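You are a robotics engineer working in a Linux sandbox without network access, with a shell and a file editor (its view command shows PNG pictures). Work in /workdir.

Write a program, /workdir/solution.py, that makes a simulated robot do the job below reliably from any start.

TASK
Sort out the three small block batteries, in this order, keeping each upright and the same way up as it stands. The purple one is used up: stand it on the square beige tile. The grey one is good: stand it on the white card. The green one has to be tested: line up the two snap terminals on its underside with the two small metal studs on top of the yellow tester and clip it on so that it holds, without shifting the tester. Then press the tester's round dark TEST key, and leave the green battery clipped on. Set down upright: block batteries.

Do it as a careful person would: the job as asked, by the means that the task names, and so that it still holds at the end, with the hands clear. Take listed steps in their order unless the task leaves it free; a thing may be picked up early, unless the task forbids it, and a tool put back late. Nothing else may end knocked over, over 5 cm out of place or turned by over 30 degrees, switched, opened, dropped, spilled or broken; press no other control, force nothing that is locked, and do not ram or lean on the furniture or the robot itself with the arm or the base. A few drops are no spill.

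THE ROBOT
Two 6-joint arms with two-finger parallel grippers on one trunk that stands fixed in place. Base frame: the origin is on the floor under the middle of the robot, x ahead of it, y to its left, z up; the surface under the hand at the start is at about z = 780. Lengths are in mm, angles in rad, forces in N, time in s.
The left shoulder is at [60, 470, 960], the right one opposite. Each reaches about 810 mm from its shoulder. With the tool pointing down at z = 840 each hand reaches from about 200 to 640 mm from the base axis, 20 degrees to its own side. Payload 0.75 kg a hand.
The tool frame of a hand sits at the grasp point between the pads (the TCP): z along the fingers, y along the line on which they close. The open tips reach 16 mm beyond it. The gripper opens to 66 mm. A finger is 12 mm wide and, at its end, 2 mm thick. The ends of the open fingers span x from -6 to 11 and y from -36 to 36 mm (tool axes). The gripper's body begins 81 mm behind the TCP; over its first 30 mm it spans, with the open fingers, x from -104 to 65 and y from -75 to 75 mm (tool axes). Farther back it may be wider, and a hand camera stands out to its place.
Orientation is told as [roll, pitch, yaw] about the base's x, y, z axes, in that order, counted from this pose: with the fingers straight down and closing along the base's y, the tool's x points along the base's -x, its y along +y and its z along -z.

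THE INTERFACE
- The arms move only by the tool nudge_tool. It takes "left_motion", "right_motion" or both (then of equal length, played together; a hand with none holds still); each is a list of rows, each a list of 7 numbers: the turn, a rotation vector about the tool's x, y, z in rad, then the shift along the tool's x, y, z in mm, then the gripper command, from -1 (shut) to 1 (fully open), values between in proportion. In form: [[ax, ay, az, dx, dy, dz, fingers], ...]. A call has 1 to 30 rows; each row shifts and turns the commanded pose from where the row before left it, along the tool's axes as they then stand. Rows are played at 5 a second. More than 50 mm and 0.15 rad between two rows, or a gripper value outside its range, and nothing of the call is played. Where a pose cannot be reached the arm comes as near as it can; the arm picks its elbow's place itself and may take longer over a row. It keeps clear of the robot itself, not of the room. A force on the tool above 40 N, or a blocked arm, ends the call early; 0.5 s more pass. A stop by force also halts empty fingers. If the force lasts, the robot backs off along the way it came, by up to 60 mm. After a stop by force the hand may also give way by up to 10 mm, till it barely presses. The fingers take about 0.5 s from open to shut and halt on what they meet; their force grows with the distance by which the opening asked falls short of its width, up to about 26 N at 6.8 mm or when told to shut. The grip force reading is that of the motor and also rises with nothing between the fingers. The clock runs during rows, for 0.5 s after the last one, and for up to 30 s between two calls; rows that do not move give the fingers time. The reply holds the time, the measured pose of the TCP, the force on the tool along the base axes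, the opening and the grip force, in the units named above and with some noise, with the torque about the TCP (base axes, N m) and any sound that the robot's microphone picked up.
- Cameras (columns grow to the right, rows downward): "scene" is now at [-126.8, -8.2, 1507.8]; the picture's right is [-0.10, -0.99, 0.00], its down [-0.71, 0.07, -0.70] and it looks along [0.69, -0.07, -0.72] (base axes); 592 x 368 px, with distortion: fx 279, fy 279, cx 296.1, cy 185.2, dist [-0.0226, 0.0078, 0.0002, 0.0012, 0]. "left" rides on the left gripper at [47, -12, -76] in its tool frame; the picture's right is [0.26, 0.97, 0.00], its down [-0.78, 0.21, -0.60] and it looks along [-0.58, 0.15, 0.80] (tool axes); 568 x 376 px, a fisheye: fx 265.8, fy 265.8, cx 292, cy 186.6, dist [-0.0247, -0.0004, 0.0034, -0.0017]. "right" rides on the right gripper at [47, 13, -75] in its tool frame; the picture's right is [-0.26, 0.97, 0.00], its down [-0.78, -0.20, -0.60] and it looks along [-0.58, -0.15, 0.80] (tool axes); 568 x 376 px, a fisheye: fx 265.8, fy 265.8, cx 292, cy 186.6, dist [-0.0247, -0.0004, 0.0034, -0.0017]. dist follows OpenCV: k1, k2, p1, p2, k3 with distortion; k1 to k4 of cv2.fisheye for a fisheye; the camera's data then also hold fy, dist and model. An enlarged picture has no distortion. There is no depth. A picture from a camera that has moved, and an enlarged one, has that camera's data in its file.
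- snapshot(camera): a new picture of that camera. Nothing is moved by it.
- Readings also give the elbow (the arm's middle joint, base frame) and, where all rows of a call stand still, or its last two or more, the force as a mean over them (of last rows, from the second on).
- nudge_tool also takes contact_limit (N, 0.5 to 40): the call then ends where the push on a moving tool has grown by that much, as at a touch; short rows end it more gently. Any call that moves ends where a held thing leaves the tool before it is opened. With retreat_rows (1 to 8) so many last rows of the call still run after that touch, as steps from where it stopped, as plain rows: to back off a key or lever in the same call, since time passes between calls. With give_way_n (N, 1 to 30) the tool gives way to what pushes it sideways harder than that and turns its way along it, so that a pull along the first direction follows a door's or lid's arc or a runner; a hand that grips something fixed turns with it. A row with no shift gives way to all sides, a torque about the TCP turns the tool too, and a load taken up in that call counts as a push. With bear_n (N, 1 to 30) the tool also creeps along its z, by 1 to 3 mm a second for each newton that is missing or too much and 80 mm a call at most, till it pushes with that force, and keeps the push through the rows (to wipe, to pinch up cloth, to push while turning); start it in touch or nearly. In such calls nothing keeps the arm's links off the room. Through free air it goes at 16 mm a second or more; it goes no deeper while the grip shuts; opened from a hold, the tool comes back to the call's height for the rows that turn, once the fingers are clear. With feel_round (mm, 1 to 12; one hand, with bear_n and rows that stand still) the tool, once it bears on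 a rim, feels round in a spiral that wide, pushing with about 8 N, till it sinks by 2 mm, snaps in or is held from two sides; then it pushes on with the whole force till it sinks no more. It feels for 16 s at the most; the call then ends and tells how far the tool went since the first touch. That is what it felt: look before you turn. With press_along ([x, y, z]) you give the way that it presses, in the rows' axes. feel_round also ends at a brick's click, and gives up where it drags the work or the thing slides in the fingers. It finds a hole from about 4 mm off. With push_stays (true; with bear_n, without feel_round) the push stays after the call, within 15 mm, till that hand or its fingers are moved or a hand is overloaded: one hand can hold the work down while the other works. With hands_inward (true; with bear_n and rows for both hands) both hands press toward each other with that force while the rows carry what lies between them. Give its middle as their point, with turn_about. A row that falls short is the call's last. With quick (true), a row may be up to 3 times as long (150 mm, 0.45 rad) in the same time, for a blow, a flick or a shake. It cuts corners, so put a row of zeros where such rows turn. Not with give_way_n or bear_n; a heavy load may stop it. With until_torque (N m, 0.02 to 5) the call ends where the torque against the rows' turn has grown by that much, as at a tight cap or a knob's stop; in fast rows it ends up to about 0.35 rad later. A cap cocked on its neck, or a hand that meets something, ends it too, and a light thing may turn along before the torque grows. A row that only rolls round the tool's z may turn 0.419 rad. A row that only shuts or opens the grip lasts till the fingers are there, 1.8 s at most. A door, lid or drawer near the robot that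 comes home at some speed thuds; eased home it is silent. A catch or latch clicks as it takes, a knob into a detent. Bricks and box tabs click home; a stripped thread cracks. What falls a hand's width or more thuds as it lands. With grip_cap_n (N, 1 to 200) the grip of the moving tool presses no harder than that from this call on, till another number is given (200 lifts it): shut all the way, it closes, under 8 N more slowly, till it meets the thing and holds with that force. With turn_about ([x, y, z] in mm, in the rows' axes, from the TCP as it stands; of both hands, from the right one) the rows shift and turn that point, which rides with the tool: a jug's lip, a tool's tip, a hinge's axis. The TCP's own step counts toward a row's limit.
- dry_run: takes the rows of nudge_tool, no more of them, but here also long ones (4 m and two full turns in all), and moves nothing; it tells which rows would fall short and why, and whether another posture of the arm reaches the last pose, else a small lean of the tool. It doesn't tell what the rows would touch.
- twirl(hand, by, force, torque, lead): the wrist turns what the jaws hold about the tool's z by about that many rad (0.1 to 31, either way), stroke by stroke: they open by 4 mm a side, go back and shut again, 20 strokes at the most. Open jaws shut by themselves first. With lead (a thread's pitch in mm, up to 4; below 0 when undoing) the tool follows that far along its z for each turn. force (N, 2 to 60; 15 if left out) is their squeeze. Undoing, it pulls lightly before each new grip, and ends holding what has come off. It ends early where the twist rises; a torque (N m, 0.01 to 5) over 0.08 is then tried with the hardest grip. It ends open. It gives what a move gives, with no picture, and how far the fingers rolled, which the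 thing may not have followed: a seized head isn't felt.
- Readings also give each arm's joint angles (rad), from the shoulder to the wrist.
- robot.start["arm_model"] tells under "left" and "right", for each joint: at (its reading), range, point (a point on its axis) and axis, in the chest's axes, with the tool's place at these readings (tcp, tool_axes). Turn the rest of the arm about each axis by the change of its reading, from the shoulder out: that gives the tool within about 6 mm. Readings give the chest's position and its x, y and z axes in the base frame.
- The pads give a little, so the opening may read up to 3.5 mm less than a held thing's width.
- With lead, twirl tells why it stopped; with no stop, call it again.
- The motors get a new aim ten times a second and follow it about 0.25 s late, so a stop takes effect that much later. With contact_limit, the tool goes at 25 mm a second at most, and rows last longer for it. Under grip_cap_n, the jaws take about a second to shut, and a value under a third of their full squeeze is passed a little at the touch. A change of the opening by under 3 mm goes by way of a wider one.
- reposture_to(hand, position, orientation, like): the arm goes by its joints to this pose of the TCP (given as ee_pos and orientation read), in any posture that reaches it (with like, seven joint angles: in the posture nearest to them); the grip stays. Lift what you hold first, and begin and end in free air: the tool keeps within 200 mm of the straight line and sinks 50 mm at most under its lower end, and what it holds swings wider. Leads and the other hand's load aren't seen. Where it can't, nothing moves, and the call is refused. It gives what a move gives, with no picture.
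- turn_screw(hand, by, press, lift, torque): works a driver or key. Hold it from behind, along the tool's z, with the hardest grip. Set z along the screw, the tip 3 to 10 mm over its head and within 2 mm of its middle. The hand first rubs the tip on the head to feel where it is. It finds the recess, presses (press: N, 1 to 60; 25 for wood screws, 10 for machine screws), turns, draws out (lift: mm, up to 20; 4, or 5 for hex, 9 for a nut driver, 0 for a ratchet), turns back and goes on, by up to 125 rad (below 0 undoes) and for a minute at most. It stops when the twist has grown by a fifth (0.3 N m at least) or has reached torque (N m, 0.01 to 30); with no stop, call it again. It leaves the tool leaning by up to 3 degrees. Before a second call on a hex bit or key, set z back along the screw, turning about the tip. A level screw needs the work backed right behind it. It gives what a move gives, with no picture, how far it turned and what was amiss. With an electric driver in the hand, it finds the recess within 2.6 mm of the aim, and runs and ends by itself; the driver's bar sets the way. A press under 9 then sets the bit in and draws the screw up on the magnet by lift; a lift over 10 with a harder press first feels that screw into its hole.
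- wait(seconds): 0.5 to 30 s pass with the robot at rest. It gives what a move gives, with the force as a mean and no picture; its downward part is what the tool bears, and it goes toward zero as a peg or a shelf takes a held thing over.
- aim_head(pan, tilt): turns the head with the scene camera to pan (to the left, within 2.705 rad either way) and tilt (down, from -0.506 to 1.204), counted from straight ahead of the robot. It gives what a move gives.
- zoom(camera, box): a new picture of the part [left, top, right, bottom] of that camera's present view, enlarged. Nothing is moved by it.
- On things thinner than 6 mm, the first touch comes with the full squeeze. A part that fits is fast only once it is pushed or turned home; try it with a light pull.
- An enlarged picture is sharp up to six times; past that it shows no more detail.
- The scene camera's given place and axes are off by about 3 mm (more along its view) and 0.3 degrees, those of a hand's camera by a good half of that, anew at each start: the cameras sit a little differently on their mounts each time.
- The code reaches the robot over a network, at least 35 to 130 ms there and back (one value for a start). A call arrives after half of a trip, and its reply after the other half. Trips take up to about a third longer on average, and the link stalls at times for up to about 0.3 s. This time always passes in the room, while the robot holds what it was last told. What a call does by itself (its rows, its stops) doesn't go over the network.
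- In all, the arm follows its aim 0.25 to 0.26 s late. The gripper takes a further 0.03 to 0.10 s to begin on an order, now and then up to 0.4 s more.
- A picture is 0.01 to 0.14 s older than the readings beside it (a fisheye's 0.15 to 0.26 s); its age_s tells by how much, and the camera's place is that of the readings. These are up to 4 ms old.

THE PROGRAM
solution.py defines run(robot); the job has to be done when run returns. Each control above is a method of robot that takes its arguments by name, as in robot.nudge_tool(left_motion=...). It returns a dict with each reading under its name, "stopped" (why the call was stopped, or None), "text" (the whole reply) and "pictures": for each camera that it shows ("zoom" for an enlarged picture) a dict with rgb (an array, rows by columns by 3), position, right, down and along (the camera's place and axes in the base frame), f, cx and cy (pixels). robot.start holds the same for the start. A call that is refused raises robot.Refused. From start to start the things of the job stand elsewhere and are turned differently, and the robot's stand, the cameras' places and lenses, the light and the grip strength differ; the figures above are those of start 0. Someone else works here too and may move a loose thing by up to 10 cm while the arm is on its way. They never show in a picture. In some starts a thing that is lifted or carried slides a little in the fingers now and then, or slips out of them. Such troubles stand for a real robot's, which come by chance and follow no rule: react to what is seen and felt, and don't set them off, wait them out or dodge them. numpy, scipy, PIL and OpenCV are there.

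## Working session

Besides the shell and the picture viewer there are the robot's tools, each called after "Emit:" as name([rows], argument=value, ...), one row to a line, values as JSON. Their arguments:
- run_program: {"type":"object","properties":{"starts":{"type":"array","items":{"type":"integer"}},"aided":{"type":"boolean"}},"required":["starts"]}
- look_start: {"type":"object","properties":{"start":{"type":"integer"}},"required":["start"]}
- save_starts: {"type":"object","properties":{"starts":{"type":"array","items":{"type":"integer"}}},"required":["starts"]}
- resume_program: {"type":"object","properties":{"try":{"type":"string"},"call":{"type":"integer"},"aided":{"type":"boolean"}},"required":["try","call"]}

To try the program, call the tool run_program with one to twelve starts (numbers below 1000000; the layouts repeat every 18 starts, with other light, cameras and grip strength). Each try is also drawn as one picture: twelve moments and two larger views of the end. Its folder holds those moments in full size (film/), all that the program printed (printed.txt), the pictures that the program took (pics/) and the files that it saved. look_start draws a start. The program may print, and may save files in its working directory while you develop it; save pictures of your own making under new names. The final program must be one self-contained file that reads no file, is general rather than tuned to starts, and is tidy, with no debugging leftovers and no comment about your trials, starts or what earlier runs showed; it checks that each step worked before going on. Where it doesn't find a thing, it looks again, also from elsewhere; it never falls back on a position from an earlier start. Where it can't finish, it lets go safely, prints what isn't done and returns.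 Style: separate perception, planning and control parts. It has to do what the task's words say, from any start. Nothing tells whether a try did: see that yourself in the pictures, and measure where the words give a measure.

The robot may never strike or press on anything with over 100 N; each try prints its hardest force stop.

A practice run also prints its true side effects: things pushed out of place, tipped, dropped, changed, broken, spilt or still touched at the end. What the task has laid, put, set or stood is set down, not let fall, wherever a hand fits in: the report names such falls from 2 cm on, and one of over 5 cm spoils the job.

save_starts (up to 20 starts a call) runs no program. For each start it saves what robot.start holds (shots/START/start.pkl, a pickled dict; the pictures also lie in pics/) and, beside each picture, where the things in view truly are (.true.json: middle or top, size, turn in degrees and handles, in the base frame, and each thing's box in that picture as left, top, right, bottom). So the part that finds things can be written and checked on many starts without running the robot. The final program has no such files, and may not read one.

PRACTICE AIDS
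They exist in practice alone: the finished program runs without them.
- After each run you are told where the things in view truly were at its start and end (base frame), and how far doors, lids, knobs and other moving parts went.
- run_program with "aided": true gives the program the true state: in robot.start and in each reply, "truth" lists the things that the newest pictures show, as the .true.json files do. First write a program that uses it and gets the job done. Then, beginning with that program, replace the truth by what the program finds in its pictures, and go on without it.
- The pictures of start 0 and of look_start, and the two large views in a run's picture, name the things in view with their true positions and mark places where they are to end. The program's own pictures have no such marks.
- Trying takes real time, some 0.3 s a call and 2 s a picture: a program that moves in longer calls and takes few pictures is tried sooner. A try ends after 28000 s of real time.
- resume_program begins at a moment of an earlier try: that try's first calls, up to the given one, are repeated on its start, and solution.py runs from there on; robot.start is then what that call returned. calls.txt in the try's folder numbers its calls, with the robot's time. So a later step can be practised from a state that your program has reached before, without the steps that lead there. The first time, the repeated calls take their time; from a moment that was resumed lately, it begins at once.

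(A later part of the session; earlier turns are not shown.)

```bash
cd /workdir; cat src/a_geom.py src/b_picture.py src/c_shapes.py
```

```text
"""Sorts three block batteries: purple onto the tile, grey onto the card, green onto the tester, then TEST.

Parts: geometry, perception (pictures to poses), planning (poses to grasps and ways),
control (the arms), and the job that strings them together.
Lengths are in mm and angles in rad; a pose is a 4 x 4 matrix.
"""
from dataclasses import dataclass, field, replace
from itertools import product
from typing import Callable

import cv2
import numpy as np
from scipy.spatial.transform import Rotation

# ======================================================================================
# Geometry
# ======================================================================================

UP = np.array([0.0, 0.0, 1.0])
TOOL_DOWN = np.diag([-1.0, 1.0, -1.0])


def make_pose(rotation=None, position=(0.0, 0.0, 0.0)):
    pose = np.eye(4)
    if rotation is not None:
        pose[:3, :3] = rotation
    pose[:3, 3] = position
    return pose


def turn(vector):
    return Rotation.from_rotvec(vector).as_matrix()


def turn_between(start, end):
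    """The rotation vector, in base axes, from one pose's axes to another's."""
    return Rotation.from_matrix(end[:3, :3] @ start[:3, :3].T).as_rotvec()


def difference(start, end):
    return np.r_[end[:3, 3] - start[:3, 3], turn_between(start, end)]


def displaced(pose, step):
    """The pose shifted by step[:3] and turned about its own origin by step[3:], in base axes."""
    return make_pose(turn(step[3:]) @ pose[:3, :3], pose[:3, 3] + step[:3])


def shifted(pose, shift):
    return make_pose(pose[:3, :3], pose[:3, 3] + shift)


def transform(pose, points):
    return np.asarray(points, float) @ pose[:3, :3].T + pose[:3, 3]


def inverse(pose):
    return make_pose(pose[:3, :3].T, -pose[:3, :3].T @ pose[:3, 3])


def level_pose(position, yaw):
    return make_pose(turn(UP * yaw), position)


def yaw_of(pose):
    return float(np.arctan2(pose[1, 0], pose[0, 0]))


def tilt_of(pose):
    return float(np.arccos(np.clip(pose[2, 2], -1.0, 1.0)))


def wrap(angle, period=2 * np.pi):
    return (angle + period / 2) % period - period / 2


def tool_pose(position, orientation):
    return make_pose(Rotation.from_euler("xyz", orientation).as_matrix() @ TOOL_DOWN, position)


def tool_angles(pose):
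    return Rotation.from_matrix(pose[:3, :3] @ TOOL_DOWN).as_euler("xyz")


def flat_distance(a, b):
    return float(np.hypot(a[0] - b[0], a[1] - b[1]))


def unit(vectors):
    return vectors / np.maximum(np.linalg.norm(vectors, axis=-1, keepdims=True), 1e-9)


# ======================================================================================
# Perception: cameras
# ======================================================================================


class Picture:
    """A picture with its camera's model and the camera's pose as the robot tells it."""

    def __init__(self, data):
        self.rgb = np.asarray(data["rgb"], np.float32)
        self.height, self.width = self.rgb.shape[:2]
        axes = np.array([data["right"], data["down"], data["along"]], float).T
        self.camera = make_pose(Rotation.from_matrix(axes).as_matrix(), data["position"])
        self.focal = np.array([data["f"], data.get("fy", data["f"])], float)
        self.centre = np.array([data["cx"], data["cy"]], float)
        self.model = data.get("model")
        self.dist = data.get("dist")
        self.hidden = np.zeros((self.height, self.width), np.uint8)

    @property
    def eye(self):
        return self.camera[:3, 3]

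    def carry(self, motion):
        self.camera = motion @ self.camera

    def _distort(self, plane):
        squared = (plane ** 2).sum(-1, keepdims=True)
        if self.model == "fisheye":
            radius = np.sqrt(squared) + 1e-9
            angle = np.arctan(radius)
            bent = angle * (1 + sum(k * angle ** (2 * i + 2) for i, k in enumerate(self.dist)))
            return plane * bent / radius
        if self.model == "radial":
            k1, k2, p1, p2, k3 = self.dist
            a, b = plane[..., :1], plane[..., 1:]
            skew = np.concatenate([2 * p1 * a * b + p2 * (squared + 2 * a * a),
                                   2 * p2 * a * b + p1 * (squared + 2 * b * b)], -1)
            return plane * (1 + k1 * squared + k2 * squared ** 2 + k3 * squared ** 3) + skew
        return plane

    def project(self, points):
        local = (np.asarray(points, float) - self.eye) @ self.camera[:3, :3]
        return self._distort(local[..., :2] / np.maximum(local[..., 2:], 1.0)) * self.focal + self.centre

    def ray(self, pixels):
        wanted = (np.asarray(pixels, float) - self.centre) / self.focal
        plane = wanted.copy()
        for _ in range(25 if self.model else 0):
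            plane += wanted - self._distort(plane)
        return unit(np.concatenate([plane, np.ones_like(plane[..., :1])], -1)) @ self.camera[:3, :3].T

    def at_height(self, pixels, height):
        rays = self.ray(pixels)
        return self.eye + rays * (height - self.eye[2]) / rays[..., 2:]

    def pixels_per_mm(self, point):
        sideways = self.camera[:3, 0]
        return float(np.linalg.norm(self.project(point + sideways) - self.project(point)))

    def shows(self, pixels, margin=2):
        inside = ((pixels[..., 0] >= margin) & (pixels[..., 0] <= self.width - 1 - margin)
                  & (pixels[..., 1] >= margin) & (pixels[..., 1] <= self.height - 1 - margin))
        columns = np.clip(pixels[..., 0], 0, self.width - 1).astype(int)
        rows = np.clip(pixels[..., 1], 0, self.height - 1).astype(int)
        return inside & (self.hidden[rows, columns] == 0)

    def silhouette(self, points):
        """The mask of the convex hull of these points."""
        mask = np.zeros((self.height, self.width), np.uint8)
        pixels = np.clip(self.project(points), -20000, 20000)
        cv2.fillConvexPoly(mask, cv2.convexHull(np.round(pixels).astype(np.int32)), 1)
        return mask

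    def hide(self, points):
        self.hidden |= self.silhouette(points)

    def erase_print(self, near, stroke=2.2):
        """Takes out bright strokes, such as lettering and scratches, of up to this width (mm) at a point."""
        size = int(stroke * self.pixels_per_mm(near) / 2) * 2 + 1
        brush = cv2.getStructuringElement(cv2.MORPH_ELLIPSE, (size, size))
        self.rgb = cv2.morphologyEx(cv2.GaussianBlur(self.rgb, (0, 0), 0.8), cv2.MORPH_OPEN, brush)

    def box_round(self, points, margin=0.0):
        pixels = self.project(points)
        low = np.maximum(pixels.min(0) - margin, 0)
        high = np.minimum(pixels.max(0) + margin, [self.width, self.height])
        return [float(v) for v in (*low, *high)]


def sample(image, pixels):
    pixels = pixels.astype(np.float32)
    return cv2.remap(image, pixels[..., 0], pixels[..., 1], cv2.INTER_LINEAR, borderMode=cv2.BORDER_REPLICATE)


# ======================================================================================
# Perception: what the things look like
# ======================================================================================

TABLE = 780.0
BATTERY_SIZE = np.array([17.0, 26.0, 45.7])
TESTER_SIZE = np.array([90.0, 110.0, 26.0])
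TESTER_TOP = TESTER_SIZE[2] / 2
SOCKET = np.array([-25.0, -30.0, TESTER_TOP])
STUD_PITCH = 12.8
KEY = np.array([22.0, 22.0, TESTER_TOP + 2.0])
CUBE = np.array([[i, j, k] for i in (-1, 1) for j in (-1, 1) for k in (-1, 1)], float)

BRIGHTNESS = (1 / 3, 1 / 3, 1 / 3)
GREENNESS = (-1.0, 1.0, 0.0)
PURPLENESS = (0.0, -1.0, 1.0)
YELLOWNESS = (1.0, 0.0, -1.0)


@dataclass
class Edge:
    """Points on an edge, in the thing's own axes, and the step that the picture shows across it."""
    points: np.ndarray
    tangents: np.ndarray
    outward: np.ndarray
    tint: tuple
    sign: int               # 1: more of the tint inside; -1: more outside; 0: either
    doubt: float            # how far the picture's edge may lie from the modelled one, in mm

    def thinned(self, every):
        keep = slice(every // 2, None, every)
        return replace(self, points=self.points[keep], tangents=self.tangents[keep], outward=self.outward[keep])


def straight_edge(start, end, outward, tint, sign, doubt):
    count = int(np.clip(np.linalg.norm(end - start) / 1.2, 8, 30))
    points = start + np.linspace(0.06, 0.94, count)[:, None] * (end - start)
    return Edge(points, np.tile(unit(end - start), (count, 1)), np.tile(outward, (count, 1)), tint, sign, doubt)


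def round_edge(centre, radius, tint, sign, doubt):
    angles = np.arange(20) * np.pi / 10
    outward = np.stack([np.cos(angles), np.sin(angles), 0 * angles], 1)
    return Edge(centre + radius * outward, np.cross(UP, outward), outward, tint, sign, doubt)


def rectangle_edges(centre, size, tint, sign, doubt):
    corners = centre + np.array([[-1, -1, 0], [1, -1, 0], [1, 1, 0], [-1, 1, 0]]) * [size[0] / 2, size[1] / 2, 0]
    return [straight_edge(a, b, np.cross(unit(b - a), UP), tint, sign, doubt)
            for a, b in zip(corners, np.roll(corners, -1, 0))]


@dataclass(eq=False)
class Block:
    """A box with rounded edges; its origin is its middle."""
    name: str
    size: np.ndarray
    rounding: float
    tint: tuple
    sign: int
    doubt: float
    period: float = np.pi
    markings: list = field(default_factory=list)
    shows_top: bool = False
    gloss: float = 0.0      # a face seen more flatly than this (rad) only mirrors its surroundings

    def corners(self, pose, margin=0.0):
        return transform(pose, CUBE * (self.size / 2 + margin))

    def standing(self, position, yaw, floor=TABLE):
        return level_pose([position[0], position[1], floor + self.size[2] / 2], yaw)

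    def edges(self, pose, eye):
        """The outline as seen from the eye, the rim of the upper face and the markings."""
        eye, up = transform(inverse(pose), eye), pose[2, :3]
        core, axes, found = self.size / 2 - self.rounding, np.eye(3), []
        for along in np.flatnonzero(core > 4.0):
            i, j = (along + 1) % 3, (along + 2) % 3
            for first, second in ((a * axes[i], b * axes[j]) for a in (-1, 1) for b in (-1, 1)):
                middle = first * core[i] + second * core[j]
                ends = middle - axes[along] * core[along], middle + axes[along] * core[along]
                a, b = (eye - middle) @ first, (eye - middle) @ second
                spread = np.arccos(min(self.rounding / np.hypot(a, b), 1.0)) - self.gloss
                for angle in wrap(np.arctan2(b, a) + np.array([-spread, spread])):
                    if 0 <= angle <= np.pi / 2:
                        normal = np.cos(angle) * first + np.sin(angle) * second
                        found.append(straight_edge(*(end + self.rounding * normal for end in ends), normal,
                                                   self.tint, self.sign, self.doubt))
                if self.shows_top and min(a, b) > 0.15 * np.hypot(a, b) and max(first @ up, second @ up) > 0.8:
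                    outward = unit(second - first) * np.sign((first - second) @ up)
                    found.append(straight_edge(*(end + self.rounding * unit(first + second) for end in ends),
                                               outward, BRIGHTNESS, 0, 0.5))
        return found + self.markings


class Plate(Block):
    """A flat thing, of which only the upper face stands out."""

    def edges(self, pose, eye):
        return rectangle_edges(UP * self.size[2] / 2, self.size[:2], self.tint, self.sign, self.doubt)


def tester_markings():
    """The display's rim, the studs, the screws and the key."""
    marks = rectangle_edges(np.array([-18.0, 22.0, TESTER_TOP]), (24.0, 50.0), YELLOWNESS, -1, 0.08)
    for side in (-1, 1):
        marks.append(round_edge(SOCKET + [0, side * STUD_PITCH / 2, 0], 3.2, YELLOWNESS, -1, 0.04))
        marks.append(round_edge(np.array([side * 38.0, 47.3, TESTER_TOP]), 1.9, YELLOWNESS, -1, 0.2))
    marks.append(round_edge(KEY - 1.5 * UP, 9.0, YELLOWNESS, -1, 0.3))
    return marks


PURPLE = Block("purple battery", BATTERY_SIZE, 1.5, PURPLENESS, 1, 0.1, shows_top=True, gloss=0.15)
GREY = Block("grey battery", BATTERY_SIZE, 1.5, BRIGHTNESS, 0, 0.15, shows_top=True, gloss=0.15)
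GREEN = Block("green battery", BATTERY_SIZE, 1.5, GREENNESS, 1, 0.1, shows_top=True, gloss=0.15)
TILE = Plate("tile", np.array([100.0, 100.0, 8.0]), 0.0, BRIGHTNESS, 1, 0.3, period=np.pi / 2)
CARD = Plate("card", np.array([105.0, 74.0, 0.6]), 0.0, BRIGHTNESS, 1, 0.3)
TESTER = Block("tester", TESTER_SIZE, 5.9, YELLOWNESS, 1, 0.3, period=2 * np.pi, markings=tester_markings())
BATTERIES = (PURPLE, GREY, GREEN)
THINGS = (TILE, CARD, TESTER, *BATTERIES)
```

```bash
cd /workdir; cat src/d_fit.py src/e_hand.py src/f_find.py src/g_eyes.py
```

```text
# ======================================================================================
# Perception: fitting a shape's edges to a picture
# ======================================================================================

FAINTEST_STEP = 6.0


@dataclass
class Fit:
    pose: np.ndarray
    support: float          # the share of the edges in view that the picture bears out
    weakest: float          # the same share for the least borne out edge
    in_view: float          # the share of the edges that is in view
    merit: float            # the length of edge that the picture shows, less what it lacks, in px


class Trace:
    """A shape's edges at a pose, laid into a picture."""

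    def __init__(self, picture, shape, pose, every=1):
        edges = [edge.thinned(every) for edge in shape.edges(pose, picture.eye)]
        self.edge = np.concatenate([np.full(len(e.points), k) for k, e in enumerate(edges)])
        self.local = np.vstack([e.points for e in edges])
        self.tints = np.array([e.tint for e in edges], np.float32)[self.edge]
        self.signs = np.array([e.sign for e in edges])[self.edge]
        self.doubts = np.array([e.doubt * np.sqrt(len(e.points)) for e in edges])[self.edge]
        self.pixels = picture.project(transform(pose, self.local))
        ahead, aside = (picture.project(transform(pose, self.local + 0.1 * np.vstack(ways))) - self.pixels
                        for ways in ([e.tangents for e in edges], [e.outward for e in edges]))
        spacings = np.array([np.linalg.norm(e.points[1] - e.points[0]) for e in edges])[self.edge]
        self.lengths = spacings * np.linalg.norm(ahead, axis=1) / 0.1
        self.tangents = unit(ahead)
        self.normals = self.tangents[:, ::-1] * [1, -1]
        self.normals *= np.where((self.normals * aside).sum(1) < 0, -1, 1)[:, None]
        self.scales = np.linalg.norm(picture.project(transform(pose, self.local) + picture.camera[:3, 0])
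                                     - self.pixels, axis=1)

    def steps(self, falls):
        """How high a step each point makes of colour falls (point, place, colour), going outward."""
        signs = self.signs[:, None]
        return np.where(signs == 0, np.sqrt((falls ** 2).mean(-1)), np.einsum("nsc,nc->ns", falls, self.tints) * signs)


def nearest_steps(picture, trace, reach):
    """For each point, how far outward the picture's edge lies (px), and how high its step is."""
    span = int(np.clip(np.ceil(reach * np.median(trace.scales)), 2, 45))
    places = np.arange(-span - 5, span + 6)
    lines = trace.pixels[:, None] + places[:, None] * trace.normals[:, None]
    colours = sum(sample(picture.rgb, lines + k * trace.tangents[:, None]) for k in (-1.5, 0, 1.5)) / 3
    kernel = np.arange(-4, 5) * np.exp(-0.5 * (np.arange(-4, 5) / max(1.3, 0.25 * np.median(trace.scales))) ** 2)
    falls = -cv2.filter2D(colours, -1, (kernel / kernel[5:].sum())[None])[:, 4:-4]
    steps, places = trace.steps(falls), places[4:-4]
    inner = steps[:, 1:-1]
    peaks = (inner >= steps[:, :-2]) & (inner >= steps[:, 2:]) & picture.shows(lines[:, 5:-5])
    merit = np.where(peaks, np.sqrt(np.maximum(inner, 0)) * np.exp(-0.7 * (places[1:-1] / span) ** 2), 0)
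    best, rows = merit.argmax(1) + 1, np.arange(len(steps))
    before, top, after = (steps[rows, best + k] for k in (-1, 0, 1))
    fine = np.clip(0.5 * (before - after) / np.minimum(before - 2 * top + after, -1e-6), -0.5, 0.5)
    return places[best] + fine, np.where(merit.max(1) > 0, top, 0.0)


def fit_shape(picture, shape, pose, freedom, reaches, expected=None):
    """Moves the pose till the shape's edges lie on the picture's.

    The columns of freedom are the ways it may move (shift and turn in base axes), each as long as
    the pose is uncertain that way round the expected one. reaches: how far each round looks, in mm.
    """
    expected = pose if expected is None else expected
    amounts = np.linalg.lstsq(freedom, difference(expected, pose), rcond=None)[0]
    for reach in reaches:
        trace = Trace(picture, shape, displaced(expected, freedom @ amounts))
        offsets, steps = nearest_steps(picture, trace, reach)
        targets = trace.pixels + offsets[:, None] * trace.normals
        usable = picture.shows(trace.pixels) & (steps > FAINTEST_STEP)

        def misses(values):
            pixels = picture.project(transform(displaced(expected, freedom @ values), trace.local))
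            return ((pixels - targets) * trace.normals).sum(1)

        for tolerance in (0.6, 0.35, 0.2):
            miss = misses(amounts)
            slopes = np.stack([(misses(amounts + 1e-4 * way) - miss) / 1e-4 for way in np.eye(len(amounts))], 1)
            weights = usable * np.tanh(steps / 20) / ((trace.doubts * trace.scales) ** 2 + 0.5)
            weights = weights / (1 + (miss / np.maximum(tolerance * reach * trace.scales, 0.7)) ** 2) ** 2
            normal = slopes.T @ (slopes * weights[:, None]) + np.eye(len(amounts))
            amounts = amounts - np.linalg.solve(normal, slopes.T @ (weights * miss) + amounts)
    return judge(picture, shape, displaced(expected, freedom @ amounts))


def judge(picture, shape, pose):
    trace = Trace(picture, shape, pose)
    tolerance = 0.3 + 0.012 * shape.size.max()
    offsets, steps = nearest_steps(picture, trace, 1.4 * tolerance)
    seen = picture.shows(trace.pixels)
    steps = steps * (np.abs(offsets) < np.maximum(tolerance * trace.scales, 1.3))
    good = seen & (steps > FAINTEST_STEP)
    seen_count, good_count = np.bincount(trace.edge, seen), np.bincount(trace.edge, good)
    shares = good_count[seen_count >= 4] / seen_count[seen_count >= 4]
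    return Fit(pose, good.sum() / max(seen.sum(), 1), shares.min() if len(shares) else 0.0, seen.mean(),
               (seen * trace.lengths) @ evidence(steps))


def evidence(steps):
    """How much steps of this height speak for an edge, or against it."""
    return steps / (steps + 1.5 * FAINTEST_STEP) - 0.3


class EdgeMap:
    """A picture's slopes, smoothed over blur (mm) at a point, for trying a shape at many places at once."""

    def __init__(self, picture, near, blur):
        scale = picture.pixels_per_mm(near)
        self.picture = picture
        self.shrink = min(1.0, 1.6 / (scale * blur))
        small = cv2.resize(picture.rgb, None, fx=self.shrink, fy=self.shrink, interpolation=cv2.INTER_AREA)
        sigma = max(blur * scale * self.shrink, 0.8)
        smooth = cv2.GaussianBlur(small, (0, 0), sigma)
        self.slopes = [slope * np.float32(2.5 * sigma) for slope in np.gradient(smooth, axis=(1, 0))]
        self.step = sigma / self.shrink / scale

    def best_shift(self, shape, pose, ways, reach):
        """The best score of the shape when shifted by up to reach (mm) along two ways, and its pose there."""
        trace = Trace(self.picture, shape, pose, every=3)
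        line = np.arange(-np.ceil(reach / self.step), np.ceil(reach / self.step) + 1) * self.step
        shifts = np.stack(np.meshgrid(line, line), -1).reshape(-1, 2) @ ways
        pixels = self.picture.project(transform(pose, trace.local)[:, None] + shifts).astype(np.float32)
        across, down = (sample(slope, (pixels + 0.5) * self.shrink - 0.5) for slope in self.slopes)
        outward, askew = (trace.steps(-across * way[:, :1, None] - down * way[:, 1:, None])
                          for way in (trace.normals.astype(np.float32), trace.tangents.astype(np.float32)))
        scores = trace.lengths @ (self.picture.shows(pixels) * evidence(np.maximum(outward - np.abs(askew), 0)))
        return float(scores.max()), shifted(pose, shifts[scores.argmax()])

    def best_of(self, shape, poses, ways, reach, count=1):
        tried = [self.best_shift(shape, pose, ways, reach) for pose in poses]
        return [pose for _, pose in sorted(tried, key=lambda entry: -entry[0])[:count]]


def search_on_table(edge_map, shape, poses, reach):
    """Fits the best of these poses, each let slide by reach (mm) at its own height."""
    pose, = edge_map.best_of(shape, poses, np.eye(3)[:2], reach)
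    far = 0.05 * shape.size.max()
    freedom = np.eye(6)[:, [0, 1, 5]] * [20.0, 20.0, 0.5]
    return fit_shape(edge_map.picture, shape, pose, freedom, (far, 0.6 * far, 1.2, 0.8))


def search_in_space(picture, shape, expected, reach, doubt):
    """Fits a shape within reach (mm) of where it is expected, when the camera's place is in doubt (mm)."""
    blur = 0.025 * shape.size.max()
    sight = unit(expected[:3, 3] - picture.eye)
    across = unit(np.cross(sight, picture.camera[:3, 1]))
    poses = [displaced(expected, np.r_[sight * depth * max(doubt, 4.0), sight * spin * doubt / 140])
             for depth in (-1.2, -0.6, 0, 0.6, 1.2) for spin in (-1, 0, 1)]
    poses = EdgeMap(picture, expected[:3, 3], blur).best_of(shape, poses, [across, np.cross(sight, across)], reach, 4)
    freedom = np.diag([doubt] * 3 + [doubt / 140] * 3)
    fits = [fit_shape(picture, shape, pose, freedom, (2.5 * blur, 2 * blur, 1.3 * blur, 1.0, 0.6, 0.5), expected)
            for pose in poses]
    return max(fits, key=lambda fit: fit.merit)


def search_between_pads(picture, shape, expected, tool):
    """Fits a held battery, which can only have slid along the pads and swung about their line."""
    def fitted(pose, shift, angle):
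        freedom = np.kron(np.eye(2), tool[:3, :3]) @ np.diag([shift, 0.6, shift, 0.012, angle, 0.012])
        return fit_shape(picture, shape, pose, freedom, (1.5, 1.0, 0.6, 0.5))

    unmoved = fitted(expected, 0.6, 0.015)
    poses = [displaced(expected, np.r_[14.0 * tool[:3, 2], swing * tool[:3, 1]]) for swing in np.arange(-0.8, 0.81, 0.05)]
    poses = EdgeMap(picture, expected[:3, 3], 0.9).best_of(shape, poses, tool[:3, [0, 2]].T, 18.0, 5)
    moved = max((fitted(pose, 2.5, 0.06) for pose in poses), key=lambda fit: fit.merit)
    return moved if moved.merit > 1.25 * unmoved.merit else unmoved

# ======================================================================================
# The gripper's shape
# ======================================================================================

FULL_GAP = 66.0
TIP = 16.0
# Sections of a finger: z, half its width, and how far its two faces lie outside the pad's plane.
FINGER_SECTIONS = np.array([(-62.0, 24.0, 5.0, 23.0), (-45.0, 27.0, 4.0, 23.0), (-30.0, 21.0, 2.5, 20.0),
                            (TIP, 6.0, 0.0, 2.0)])


def finger_points(gap, side, margin=0.0, spacing=6.0):
    """Points, in tool axes, on one finger."""
    depths = np.arange(TIP, FINGER_SECTIONS[0, 0], -spacing)
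    halves, inner, outer = (np.interp(depths, FINGER_SECTIONS[:, 0], column) for column in FINGER_SECTIONS.T[1:])
    return np.vstack([np.stack([x * (halves + margin), side * (gap / 2 + y), depths + margin], 1)
                      for x in (-1, 0, 1) for y in (inner, outer + margin)])


def hand_points(gap):
    """Points, in tool axes, on the fingers, the camera and the front of the gripper's body."""
    body = [[x, y, -81.0] for x in np.linspace(-104, 65, 14) for y in np.linspace(-75, 75, 13)]
    camera = [[x, y, z] for x, z in ((35.0, -72.0), (50.0, -68.0), (68.0, -68.0)) for y in np.linspace(-36, 36, 7)]
    return np.vstack([finger_points(gap, -1), finger_points(gap, 1), body, camera])


def squared(held):
    """The pose in the tool's frame that a battery takes when the fingers shut on it."""
    across = held[:3, np.abs(held[1, :3]).argmax()]
    return make_pose(turn(np.cross(across * np.sign(across[1]), [0, 1, 0])) @ held[:3, :3], held[:3, 3] * [1, 0, 1])

# ======================================================================================
# Perception: finding things on the table
# ======================================================================================


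def balanced(picture):
    """The picture's colours, with the mat, which fills most of it, made a middle grey."""
    pixels = picture.rgb[::3, ::3].reshape(-1, 3)
    drab = np.ptp(pixels, axis=1) < 0.3 * pixels.max(1) + 5
    return picture.rgb * (90.0 / np.maximum(np.median(pixels[drab] if drab.any() else pixels, axis=0), 1.0))


def colour_mask(shape, colours):
    """Where balanced colours could be this thing's."""
    red, green, blue = np.moveaxis(colours, -1, 0)
    brightness, spread = colours.mean(-1), np.ptp(colours, axis=-1)
    if shape is PURPLE:
        return (blue - green > 0.12 * brightness + 5) & (red > green)
    if shape is GREEN:
        return (green - red > 0.12 * brightness + 5) & (green > blue)
    if shape is TESTER:
        return (red - blue > 0.35 * brightness) & (green - blue > 0.25 * brightness)
    if shape is GREY:
        return (brightness > 110) & (spread < 0.22 * brightness)
    return (brightness > 140) & (spread < 0.35 * brightness)


def on_bench(places):
    return (places[..., 0] > 130) & (places[..., 0] < 700) & (places[..., 1] > -640) & (places[..., 1] < 500)


def likely_places(picture, colours, shape, scale):
    """Where on the bench patches have the thing's colour and about its size, the most compact first."""
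    mask = colour_mask(shape, colours)
    if shape is GREY:
        brightness = np.clip(colours.mean(-1), 0, 255).astype(np.uint8)
        around = cv2.medianBlur(brightness, min(int(22 * scale) * 2 + 1, 151))
        mask = (cv2.absdiff(brightness, around) > 24) & (np.ptp(colours, axis=-1) < 0.25 * brightness + 4)
    width = shape.size[:2].min() * scale
    density, wider = (cv2.GaussianBlur(mask.astype(np.float32), (0, 0), share * width) for share in (0.28, 1.0))
    peaks = (density > 0.4) & (density == cv2.dilate(density, np.ones((int(0.5 * width) * 2 + 1,) * 2, np.uint8)))
    rows, columns = np.nonzero(peaks)
    order = np.argsort((wider - density)[rows, columns])
    places = picture.at_height(np.stack([columns, rows], 1)[order], TABLE + 0.65 * shape.size[2])
    chosen = []
    for place in places[on_bench(places)]:
        if all(flat_distance(place, other) > 14 for other in chosen):
            chosen.append(place)
    return chosen[:20]


def colour_share(picture, colours, shape, pose):
    """The share of the thing's upper face that shows its colour."""
    axis = int(np.abs(pose[2, :3]).argmax())
    grid = np.stack(np.meshgrid(*[np.linspace(-0.38, 0.38, 7)] * 2), -1)
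    face = np.insert(grid, axis, 0.5 * np.sign(pose[2, axis]), axis=-1) * shape.size
    pixels = picture.project(transform(pose, face))
    seen = picture.shows(pixels)
    return float(colour_mask(shape, sample(colours, pixels))[seen].mean()) if seen.any() else 0.0


def candidates(picture, shape, resting):
    """Fits of the thing in a wide picture, with their merit; resting(place, yaw) lists the poses to try."""
    colours = balanced(picture)
    middle = picture.at_height([picture.width / 2, picture.height / 2], TABLE)
    scale = picture.pixels_per_mm(middle)
    edge_map = EdgeMap(picture, middle, max(0.025 * shape.size.max(), 1.3))
    yaws = np.arange(0, shape.period - 0.01, np.radians(15 if shape in BATTERIES else 7.5))
    found = []
    for place in likely_places(picture, colours, shape, scale):
        for poses in zip(*(resting(place, yaw) for yaw in yaws)):
            fit = search_on_table(edge_map, shape, poses, 20.0)
            if fit.in_view > 0.7 and colour_share(picture, colours, shape, fit.pose) > 0.5:
                found.append((fit.support + 0.3 * fit.weakest + 0.2 * fit.in_view, fit))
    return found


def confirm(picture, shape, pose, reach):
    """The thing's pose in a close picture, if it is there, within reach (mm) of this pose."""
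    edge_map = EdgeMap(picture, pose[:3, 3], 0.02 * shape.size.max())
    spins = np.arange(-0.5 * shape.period, 0.5 * shape.period - 0.01, np.radians(7.5))
    fit = search_on_table(edge_map, shape, [displaced(pose, np.r_[0, 0, 0, UP * spin]) for spin in spins], reach)
    trusted = (fit.support > (0.62 if shape in (PURPLE, GREEN) else 0.74) and fit.in_view > 0.45
               and colour_share(picture, balanced(picture), shape, fit.pose) > 0.5)
    return fit if trusted else None


# ======================================================================================
# Perception: looking through the robot's cameras
# ======================================================================================


def covers(shape, pose, point, margin=0.0):
    """Whether the point lies over the thing's upper face, by at least the margin."""
    return bool((np.abs(transform(inverse(pose), point)[:2]) < shape.size[:2] / 2 - margin).all())


def on_its_base(pose, eye, world):
    """A battery's pose, found as if on the table, brought along the line of sight onto what it stands on."""
    for base in (TESTER, TILE, CARD):
        if base in world:
            sight = eye - pose[:3, 3]
            raised = shifted(pose, sight * base.size[2] / sight[2])
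            if covers(base, world[base], raised[:3, 3]):
                return raised
    return pose


def hide_batteries_before(picture, shape, pose, world):
    for other in BATTERIES:
        if other is not shape and other in world:
            ahead = flat_distance(picture.eye, pose[:3, 3]) - flat_distance(picture.eye, world[other][:3, 3])
            if shape not in BATTERIES or ahead > 0:
                picture.hide(other.corners(world[other], 1.0))


class Eyes:
    """Takes pictures and turns them into poses. The scene camera's frame counts as the true one."""

    PAN, TILT = -0.12, 0.92
    BENCH = [np.array([415.0, y, TABLE + 23]) + CUBE * [185, 170, 23] for y in (230.0, -70.0, -370.0)]

    def __init__(self, robot):
        self.robot = robot
        self.scene = None
        self.mounts = {}            # a picture of each hand's camera, posed in the tool's frame

    def face_table(self, pan=0.0):
        self.robot.aim_head(pan=self.PAN + pan, tilt=self.TILT)
        self.scene = Picture(self.robot.snapshot(camera="scene")["pictures"]["scene"])

    def _enlarged(self, points, arm=None):
        """An enlarged picture round these points, from the scene camera or else the arm's."""
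        if arm is None:
            return Picture(self.robot.zoom(camera="scene", box=self.scene.box_round(points))["pictures"]["zoom"])
        if arm.side not in self.mounts:
            self.mounts[arm.side] = Picture(self.robot.snapshot(camera=arm.side)["pictures"][arm.side])
            self.mounts[arm.side].carry(inverse(arm.reading))
        mount = self.mounts[arm.side]
        box = mount.box_round(transform(inverse(arm.pose), points))
        picture = Picture(self.robot.zoom(camera=arm.side, box=box)["pictures"]["zoom"])
        picture.carry(arm.pose @ inverse(arm.reading))
        for side in (-1, 1):
            if not arm.holds or side * mount.eye[1] > 0:
                picture.hide(transform(arm.pose, finger_points(arm.gap, side, margin=0.5 if arm.holds else 1.5)))
        return picture

    def _close_up(self, shape, pose, reach, world, arm=None):
        """The thing's pose, if it is within reach (mm) of this one."""
        room = [shape.size.max() / 2 + reach + 8] * 2 + [shape.size[2] / 2]
        picture = self._enlarged(pose[:3, 3] + CUBE * room, arm)
        hide_batteries_before(picture, shape, pose, world)
        fit = confirm(picture, shape, pose, reach)
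        LOG("close_up", picture=picture, shape=shape, fit=fit, expected=pose)
        return fit and fit.pose

    def search(self, shapes, regions, world, arm=None):
        """The world with those of these things added that are found in the regions."""
        world, pictures = dict(world), [self._enlarged(region, arm) for region in regions if shapes]
        for shape in shapes:
            tried = [entry for picture in pictures
                     for entry in candidates(picture, shape, lambda place, yaw: [shape.standing(place, yaw)])]
            for _, fit in sorted(tried, key=lambda entry: -entry[0])[:3]:
                guess = on_its_base(fit.pose, pictures[0].eye, world) if shape in BATTERIES else fit.pose
                pose = self._close_up(shape, guess, 15.0, world, arm)
                if pose is not None:
                    world[shape] = pose
                    break
        return world

    def survey(self, known):
        """The poses of the things in the scene camera's view; each is first looked for where it was."""
        poses = {shape: self._close_up(shape, pose, 6.0, known) for shape, pose in known.items()}
        world = {shape: pose for shape, pose in poses.items() if pose is not None}
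        return self.search([shape for shape in THINGS if shape not in world], self.BENCH, world)

    def from_hand(self, arm, shape, pose, reach, doubt, in_front=()):
        """The thing's pose in the tool's frame, if the hand's camera sees it about where it should be.

        in_front: the poses of batteries that may hide some of it.
        """
        picture = self._enlarged(shape.corners(pose, max(0.7 * reach, 6.0) if shape in BATTERIES else 0.0), arm)
        if shape in BATTERIES:
            picture.erase_print(pose[:3, 3])
        else:
            for side in (-1, 1):
                picture.hide(transform(arm.pose, finger_points(arm.gap, side, margin=1.5)))
        for battery in in_front:
            picture.hide(GREEN.corners(battery, 1.5))
        fit = search_in_space(picture, shape, pose, reach, doubt)
        LOG("from_hand", picture=picture, shape=shape, fit=fit, expected=pose, reading=arm.pose)
        return inverse(arm.pose) @ fit.pose if fit.support > 0.62 and fit.in_view > 0.15 else None

    def in_hand(self, arm, shape, held):
        """The pose of a held battery in the tool's frame, if it can be made out."""
        expected = arm.pose @ held
        picture = self._enlarged(shape.corners(expected, 10.0), arm)
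        picture.erase_print(expected[:3, 3])
        fit = search_between_pads(picture, shape, expected, arm.pose)
        LOG("in_hand", picture=picture, shape=shape, fit=fit, expected=expected, reading=arm.pose)
        return inverse(arm.pose) @ fit.pose if fit.support > 0.5 else None
```

```bash
cd /workdir; cat src/k_kin.py src/l_plan.py src/p_arm.py src/dev_log.py
```

```text
# ======================================================================================
# Planning: the arm's kinematics
# ======================================================================================

MOVING_JOINTS = [0, 1, 3, 4, 5, 6]


class Kinematics:
    def __init__(self, model, chest):
        self.zero = np.array(model["at"])[MOVING_JOINTS]
        self.limits = np.array(model["range"])[MOVING_JOINTS]
        self.points = transform(chest, np.array(model["point"])[MOVING_JOINTS])
        self.axes = unit(np.array(model["axis"])[MOVING_JOINTS]) @ chest[:3, :3].T
        self.tool = chest @ make_pose(Rotation.from_matrix(np.array(model["tool_axes"]).T).as_matrix(), model["tcp"])
        self.shoulder, elbow, wrist = self.points[[1, 2, 4]]
        self.stretch = np.linalg.norm(elbow - self.shoulder) + np.linalg.norm(wrist - elbow)
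        self.wrist_in_tool = transform(inverse(self.tool), wrist)

    def forward(self, joints):
        """The tool's pose and the Jacobian (shift, then turn, in base axes)."""
        chain, axes, points = np.eye(4), [], []
        for axis, point, change in zip(self.axes, self.points, joints - self.zero):
            axes.append(chain[:3, :3] @ axis)
            points.append(transform(chain, point))
            rotation = turn(axis * change)
            chain = chain @ make_pose(rotation, point - rotation @ point)
        pose = chain @ self.tool
        return pose, np.vstack([np.cross(axes, pose[:3, 3] - np.array(points)).T, np.array(axes).T])

    def solve(self, pose, joints):
        """The joint angles near these that give the pose."""
        joints = np.array(joints, float)
        for _ in range(30):
            reached, jacobian = self.forward(joints)
            step = np.linalg.lstsq(jacobian, difference(reached, pose), rcond=None)[0]
            joints += step * min(1.0, 0.3 / max(np.abs(step).max(), 1e-9))
            if np.abs(step).max() < 1e-6:
                break
        return joints

    def spare_reach(self, pose):
        return float(self.stretch - np.linalg.norm(transform(pose, self.wrist_in_tool) - self.shoulder))

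    def bearing(self, position):
        return float(np.arctan2(position[1] - self.shoulder[1], position[0] - self.shoulder[0]))

    def angles(self, pose):
        """Roll, pitch and yaw, the yaw counted so that the wrist does not pass its stop."""
        angles = tool_angles(pose)
        bearing = self.bearing(pose[:3, 3])
        angles[2] = bearing + wrap(angles[2] - bearing)
        return angles

    def within_reach(self, pose, spare=6.0):
        lack = spare - self.spare_reach(pose)
        if lack <= 0:
            return pose
        return shifted(pose, lack * unit(self.shoulder - transform(pose, self.wrist_in_tool)))

    def line(self, start, end, step, turn_step=0.12):
        """Poses along the straight way, the first one step from the start."""
        first, last = self.angles(start), self.angles(end)
        shift = end[:3, 3] - start[:3, 3]
        count = int(max(1, np.ceil(np.linalg.norm(shift) / step), np.ceil(np.linalg.norm(last - first) / turn_step)))
        return [self.within_reach(tool_pose(start[:3, 3] + shift * k / count, first + (last - first) * k / count))
                for k in range(1, count + 1)]


# ======================================================================================
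# Planning: grasps and room for the hand
# ======================================================================================

GRASP_HEIGHTS = {5.0: 0.0, 9.0: 3.0, 14.0: 7.0}         # of the TCP over a battery's middle, and what it costs
LEANS = np.radians([0, 10, 18, 26, 34])
HOVER = 58.0
CARRY_ROOM = 22.0
IMPOSSIBLE = 1e3


@dataclass
class Grasp:
    battery: Block
    held: np.ndarray            # its pose in the tool's frame
    width: float
    gap: float                  # the opening with which the fingers go round it
    origin: np.ndarray          # its pose when taken
    goal: np.ndarray            # its pose when set down

    @property
    def is_slight(self):
        """Whether only the very tips of the fingers are on the battery."""
        return distance_to(self.battery, self.held, [[0.0, 0.0, TIP - 12.0]]) > 0


def distance_to(shape, pose, points):
    outside = np.abs(transform(inverse(pose), points)) - shape.size / 2
    return float((np.linalg.norm(np.maximum(outside, 0), axis=1) + np.minimum(outside.max(1), 0)).min())


def clearance(points, others):
    return min((distance_to(shape, pose, points) for shape, pose in others.items()), default=np.inf)


def battery_points():
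    grid = np.stack(np.meshgrid(*[np.linspace(-0.5, 0.5, 3)] * 3), -1).reshape(-1, 3)
    return grid * BATTERY_SIZE


def posture_cost(kin, tool):
    """How ill a tool pose suits the arm, there and with the hand raised."""
    spare = min(kin.spare_reach(tool), kin.spare_reach(shifted(tool, UP * HOVER)))
    twist = abs(kin.angles(tool)[2] - kin.bearing(tool[:3, 3]))
    return IMPOSSIBLE * (spare < 10 or twist > 2.6) + 0.004 * max(55 - spare, 0) ** 2 + twist ** 2


def room_cost(tool, gap, others):
    """How cramped the hand is. The fingers may come nearer to what is under them than to what is beside them."""
    points = transform(tool, hand_points(gap))
    room = min(clearance(points + UP * 4.0, others), points[:, 2].min() + 4.0 - TABLE)
    return IMPOSSIBLE * (room < 1) + 0.08 * max(16 - room, 0) ** 2


def plan_setting(kin, tool, held, gap, goals, others):
    """The cost and the best of these goal poses for a battery that the tool holds."""
    options = []
    for goal in goals:
        place = goal @ inverse(held)
        twist = abs(kin.angles(place)[2] - kin.angles(tool)[2])
        options.append((posture_cost(kin, place) + room_cost(place, gap, others) + 0.3 * twist, goal))
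    return min(options, key=lambda option: option[0])


def plan_grasp(kin, battery, pose, goals, others):
    """The cost and the best way to take a standing battery to one of these goal poses."""
    picks = []
    for quarter, lean, height in product(range(4), LEANS, GRASP_HEIGHTS):
        width = BATTERY_SIZE[1 - quarter % 2]
        tool = pose @ tool_pose(UP * height, [0.0, -lean, quarter * np.pi / 2])
        cramped, gap = min((room_cost(tool, width + spare, others) + 0.25 * (24 - spare), width + spare)
                           for spare in (24.0, 18.0, 13.0))
        cost = posture_cost(kin, tool) + cramped + 4 * lean + GRASP_HEIGHTS[height] + (width > BATTERY_SIZE[0])
        picks.append((cost, tool, width, gap))
    best = np.inf, None
    for cost, tool, width, gap in sorted(picks, key=lambda pick: pick[0]):
        if cost < best[0]:
            held = inverse(tool) @ pose
            more, goal = plan_setting(kin, tool, held, width + 14, goals, others)
            best = min(best, (cost + more, Grasp(battery, held, width, gap, pose, goal)), key=lambda option: option[0])
    return best


def standing_poses(position, floor):
    return [GREEN.standing(position, yaw, floor) for yaw in np.radians(np.arange(0, 360, 20))]


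def goals_on(plate, pose):
    return standing_poses(pose[:3, 3], pose[2, 3] + plate.size[2] / 2)


def goals_on_tester(pose):
    return [pose @ level_pose(SOCKET + UP * BATTERY_SIZE[2] / 2, yaw) for yaw in (0.0, np.pi)]


def goals_aside(position, origin, others):
    """Poses on the table at the nearest free places on or beside the way back from a position to the origin."""
    back = origin[:3, 3] - position
    across = np.cross(UP, unit(back * [1, 1, 0] + [0, 1e-3, 0]))
    places = [position + share * back + aside * across for share in np.linspace(0, 1, 7) for aside in (0, -45, 45)]

    def badness(place):
        room = clearance([[place[0], place[1], TABLE]], others)
        beyond = max(place[0] - max(position[0], origin[0, 3]), 0)
        return flat_distance(place, position) + 20 * max(42 - room, 0) + 20 * beyond

    return [pose for place in sorted(places, key=badness)[:2] for pose in standing_poses(place, TABLE)]


def plan_press(kin, key, others):
    """The cost and the tool's pose with which the shut fingers best touch the key."""
    options = []
    for twist, lean in product(np.radians(np.arange(-90, 91, 22.5)), LEANS):
        tool = tool_pose(key, [0.0, -lean, kin.bearing(key) + twist])
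        tool = tool @ make_pose(None, [-min(20 * lean, 4.0), 0.0, -TIP])
        options.append((posture_cost(kin, tool) + room_cost(tool, 0.0, others) + 4 * lean, tool))
    return min(options, key=lambda option: option[0])


def least_lift(points, others):
    """How far these points have to be raised to be well clear of the table and the other things."""
    lift = TABLE + CARRY_ROOM - points[:, 2].min()
    while clearance(points + UP * lift, others) < CARRY_ROOM:
        lift += 2.0
    return lift


def plan_carry(kin, tool, held, goal, others):
    """Tool poses that lift a held battery and carry it to over its goal, low over whatever lies between."""
    body = np.vstack([transform(held, battery_points()), hand_points(BATTERY_SIZE[1])])
    last = goal @ inverse(held)
    across = np.cross(UP, unit(last[:3, 3] - tool[:3, 3]) * [1, 1, 0])
    line = [tool] + kin.line(tool, last, 12.0)
    bow = np.sin(np.linspace(0, np.pi, len(line)))
    apart = np.abs(np.arange(len(line))[:, None] - np.arange(len(line)))
    options = []
    for detour in (0.0, -35.0, 35.0, -70.0, 70.0):
        way = [shifted(pose, across * detour * share + UP * (tool[2, 3] - pose[2, 3])) for pose, share in zip(line, bow)]
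        lifts = np.array([least_lift(transform(pose, body), others) for pose in way])
        lifts = (lifts - 10.0 * np.maximum(apart - 1, 0)).max(1)
        way = [shifted(pose, UP * lift) for pose, lift in zip(way, lifts)]
        lack = max(0.0, 10 - min(kin.spare_reach(pose) for pose in way))
        options.append((lifts.max() + 0.5 * lifts.mean() + 0.15 * abs(detour) + 3 * lack, way))
    return min(options, key=lambda option: option[0])[1]

# ======================================================================================
# Control: one arm
# ======================================================================================

SHOULDER = 1
FRICTION = np.array([2.7, 19.5, 5.4, 1.8, 3.0, 3.4]) * 1e-3         # how far each joint trails its aim, in rad
STIFFNESS = np.array([150.0, 200.0, 230.0, 40.0, 40.0, 10.0]) * 1e3     # N mm per rad
DAMPING = np.array([30.0, 120.0, 60.0, 20.0, 20.0, 10.0])           # mm of miss that a rad of joint motion is worth
MISS_WEIGHTS = np.array([1.0, 1.0, 1.0, 70.0, 70.0, 70.0])
SLACK = 8e-4
PUSH_STEP = 2.0


class Trouble(Exception):
    """A step did not work out."""


def rows_between(start, end):
    """The turns and shifts, in the tool's axes, that lead from one pose to another in steps the robot takes."""
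    way = difference(start, end)
    count = int(1 + max(np.linalg.norm(way[:3]) / 48.0, np.linalg.norm(way[3:]) / 0.145))
    poses = [displaced(start, way * k / count) for k in range(count + 1)]
    steps = [inverse(before) @ after for before, after in zip(poses, poses[1:])]
    return [np.r_[Rotation.from_matrix(step[:3, :3]).as_rotvec(), step[:3, 3]].tolist() for step in steps]


class Arm:
    """Moves a soft arm accurately. reading is the tool's pose as the motors tell it, pose the true one."""

    def __init__(self, robot, side):
        start = robot.start
        self.robot, self.side = robot, side
        self.kin = Kinematics(start["arm_model"][side],
                              make_pose(np.array(start["chest axes"]).T, start["chest position"]))
        self.joints = np.array(start[f"{side}_joint angles"])[MOVING_JOINTS]
        self.error = np.zeros(6)
        self.opening = FULL_GAP
        self.gripping = False
        self.pushing = 0.0
        self.heard = ""
        self._take(start)
        self._forget_aim()

    def _take(self, reply):
        self.reply = reply
        self.reading = tool_pose(reply[f"{self.side}_ee_pos"], reply[f"{self.side}_orientation"])
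        self.joints = self.kin.solve(self.reading, self.joints)
        self.gap = reply[f"{self.side}_finger_gap"]
        self.force = np.array(reply[f"{self.side}_contact_force"])
        self.heard += " ".join(line for line in reply["text"].splitlines() if line.startswith("heard"))

    def _forget_aim(self):
        self.aim, self.ways, self.pushing = self.joints.copy(), np.zeros(6), 0.0

    def _error_axes(self, pose):
        return np.kron(np.eye(2), turn(UP * self.kin.bearing(pose[:3, 3])))

    @property
    def pose(self):
        return displaced(self.reading, self._error_axes(self.reading) @ self.error)

    @property
    def holds(self):
        return self.gripping and self.gap > 0.6 * BATTERY_SIZE[0]

    def reading_for(self, pose):
        return displaced(pose, -self._error_axes(pose) @ self.error)

    def locate(self, pose):
        """Takes this as the tool's true pose from now on."""
        self.error = self._error_axes(self.reading).T @ difference(self.reading, pose)

    def _send(self, aims, rest=1):
        """Plays joint aims as rows, and so many rows that stand still."""
        fingers = float(np.clip(2 * self.opening / FULL_GAP - 1, -1, 1))
        poses = [self.kin.forward(aim)[0] for aim in (self.aim, *aims)]
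        rows = [[*row, fingers] for before, after in zip(poses, poses[1:]) for row in rows_between(before, after)]
        rows += [[0.0] * 6 + [fingers]] * rest
        self.aim = aims[-1] if aims else self.aim
        for first in range(0, len(rows), 30):
            self._take(self.robot.nudge_tool(**{f"{self.side}_motion": rows[first:first + 30]}))
            LOG("send", arm=self)
            if self.reply["stopped"]:
                self._forget_aim()
                raise Trouble(f"the {self.side} arm was stopped: {self.reply['stopped']}")

    def _follow(self, path):
        """Takes the joints along a path, leading each by its friction the way it is to go."""
        sag = self.aim - self.joints - self.ways * FRICTION
        reached, aims = self.joints, []
        for wanted in path:
            change = wanted - reached
            moves = (change * self.ways > 0) | (np.abs(change) > SLACK)
            self.ways = np.where(moves, np.sign(change), self.ways)
            reached = np.where(moves, wanted, reached)
            aims.append(reached + sag + self.ways * FRICTION)
        self._send(aims)

    def _correct(self, target, turn_back=5e-3):
        """Takes up a small miss. The sticky shoulder is turned back only for more than turn_back (rad)."""
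        miss = difference(self.reading, target)
        miss[3:] -= np.clip(miss[3:], -0.005, 0.005)
        jacobian = self.kin.forward(self.joints)[1] * MISS_WEIGHTS[:, None]
        for damping in (DAMPING, DAMPING + 1e5 * np.eye(6)[SHOULDER]):
            change = np.linalg.solve(jacobian.T @ jacobian + np.diag(damping ** 2), jacobian.T @ (miss * MISS_WEIGHTS))
            if not 0 < -change[SHOULDER] * self.ways[SHOULDER] < turn_back:
                break
        self._follow([self.joints + change])

    def travel(self, poses, step=24.0):
        """Goes through true poses along straight lines."""
        readings = [self.reading] + [self.kin.within_reach(self.reading_for(pose)) for pose in poses]
        path = [self.joints]
        for start, end in zip(readings, readings[1:]):
            for reading in self.kin.line(start, end, step):
                path.append(self.kin.solve(reading, path[-1]))
        self._follow(path[1:])

    def move(self, pose, step=24.0, tolerance=3.0):
        """Goes to a true pose, and corrects till it is within tolerance (mm)."""
        target = self.kin.within_reach(self.reading_for(pose))
        for _ in range(5):
            miss = np.linalg.norm(difference(self.reading, target) * MISS_WEIGHTS)
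            if miss < tolerance:
                return
            if miss < 6.0:
                self._correct(target)
            else:
                self.travel([pose], step)
        LOG("miss", miss=difference(self.reading, target))
        if np.linalg.norm(difference(self.reading, target)[:3]) > tolerance + 4.0:
            raise Trouble(f"the {self.side} hand does not get to its place")

    def rest(self, seconds=0.5):
        self._take(self.robot.wait(seconds=seconds))

    def open_to(self, gap):
        self.opening, self.gripping = gap, gap == 0
        self._send([], rest=3)

    def push(self, force):
        """Adds to the downward push (N), sharing it among the joints so that nothing pushes sideways."""
        levers = self.kin.forward(self.joints)[1][2]
        self.pushing += force
        self._send([self.aim - force * levers / STIFFNESS])

    def _turn_shoulder_down(self):
        """Takes up the shoulder's friction, so that the next small step down is followed at once."""
        down = -np.sign(self.kin.forward(self.joints)[1][2, SHOULDER])
        slack = (down - self.ways[SHOULDER]) * FRICTION[SHOULDER]
        self.ways[SHOULDER] = down
        self._send([self.aim + 0.9 * slack * np.eye(6)[SHOULDER]], rest=0)

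    def press(self, pose, force, depth, sound=None):
        """Sinks along the vertical through the pose till it bears with this force (N) or hears the sound.

        Tells whether it met anything by the time it was depth (mm) below the pose.
        """
        line = self.reading_for(pose)
        self._turn_shoulder_down()
        self.heard, self.pushing, stalled = "", 0.0, False
        while self.pushing < force and self.force[2] < force + 15 and not (sound and sound in self.heard):
            above = self.reading[2, 3] - line[2, 3]
            if above < -depth:
                return False
            if stalled:
                self.push(PUSH_STEP)
            else:
                self._correct(shifted(line, UP * (above - 2.0)), turn_back=np.inf)
            LOG("press", miss=difference(line, self.reading), pushing=self.pushing)
            stalled = line[2, 3] + above - self.reading[2, 3] < 0.7
            if not stalled:
                self.pushing = 0.0
        return True

    def ease(self):
        """Takes the push off."""
        self.push(-self.pushing - 1.0)
        self.pushing = 0.0


import pickle, traceback
_LOG=[]
def LOG(tag,**kw):
    if 'arm' in kw:
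        a=kw.pop('arm');kw.update(side=a.side,aim=a.aim.copy(),joints=a.joints.copy(),reading=a.reading.copy(),pose=a.pose,ways=a.ways.copy(),gap=a.gap,force=a.force,
            torque=a.reply[a.side+'_ft_torque'],t=a.reply['time_s'],text=a.reply['text'],stopped=a.reply['stopped'],truth=a.reply.get('truth'))
    if 'picture' in kw:
        p=kw['picture'];d=dict(p.__dict__);d['rgb']=cv2.imencode('.png',p.rgb.astype(np.uint8))[1];d['hidden']=cv2.imencode('.png',p.hidden)[1];kw['picture']=d
    if 'shape' in kw: kw['shape']=kw['shape'].name
    if 'fit' in kw: kw['fit']=kw['fit'] and dict(kw['fit'].__dict__)
    _LOG.append(dict(tag=tag,call=_N[0],**kw))
    D=np.array([1,1,1,57,57,57])
    if tag=='held':
        if kw['held'] is None: print(' unseen in hand',_N)
        elif np.abs(difference(kw['before'],kw['held'])*D).max()>3.5: print(' slid',_N,difference(kw['before'],kw['held'])*D)
    if tag in('clip','key'): print(' ',tag,_N,kw['off']*D,kw.get('pushing'),kw['heard'])
    if tag=='miss': print(' miss',_N,kw['miss']*D)
_N=[0]
class _Proxy:
    def __init__(s,r): s._r=r;s.start=r.start;s.Refused=r.Refused
    def __getattr__(s,n):
        f=getattr(s._r,n)
        def g(**kw):
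            _N[0]+=1;r=f(**kw)
            extra=[l for l in r['text'].split('\n') if not l.startswith(('time_s','left_','right_','chest','head pan')) and l.strip() and 'joints allow' not in l and 'stops so far' not in l] if n not in('zoom','snapshot') else []
            _LOG.append(dict(tag='call',call=_N[0],name=n,t=r.get('time_s'),extra=extra,truth=r.get('truth'),kw=kw))
            if extra and extra not in(['heard: snap'],['heard: click']): print('  [%d %s] %s'%(_N[0],n,' | '.join(extra)[:300]))
            return r
        return g
np.set_printoptions(precision=1,suppress=True,linewidth=200)
_run=run
def run(robot):
    try: _run(_Proxy(robot))
    except Exception: traceback.print_exc()
    finally: pickle.dump(dict(log=_LOG,model=robot.start['arm_model'],truth=robot.start.get('truth')),open('data.pkl','wb'))
```

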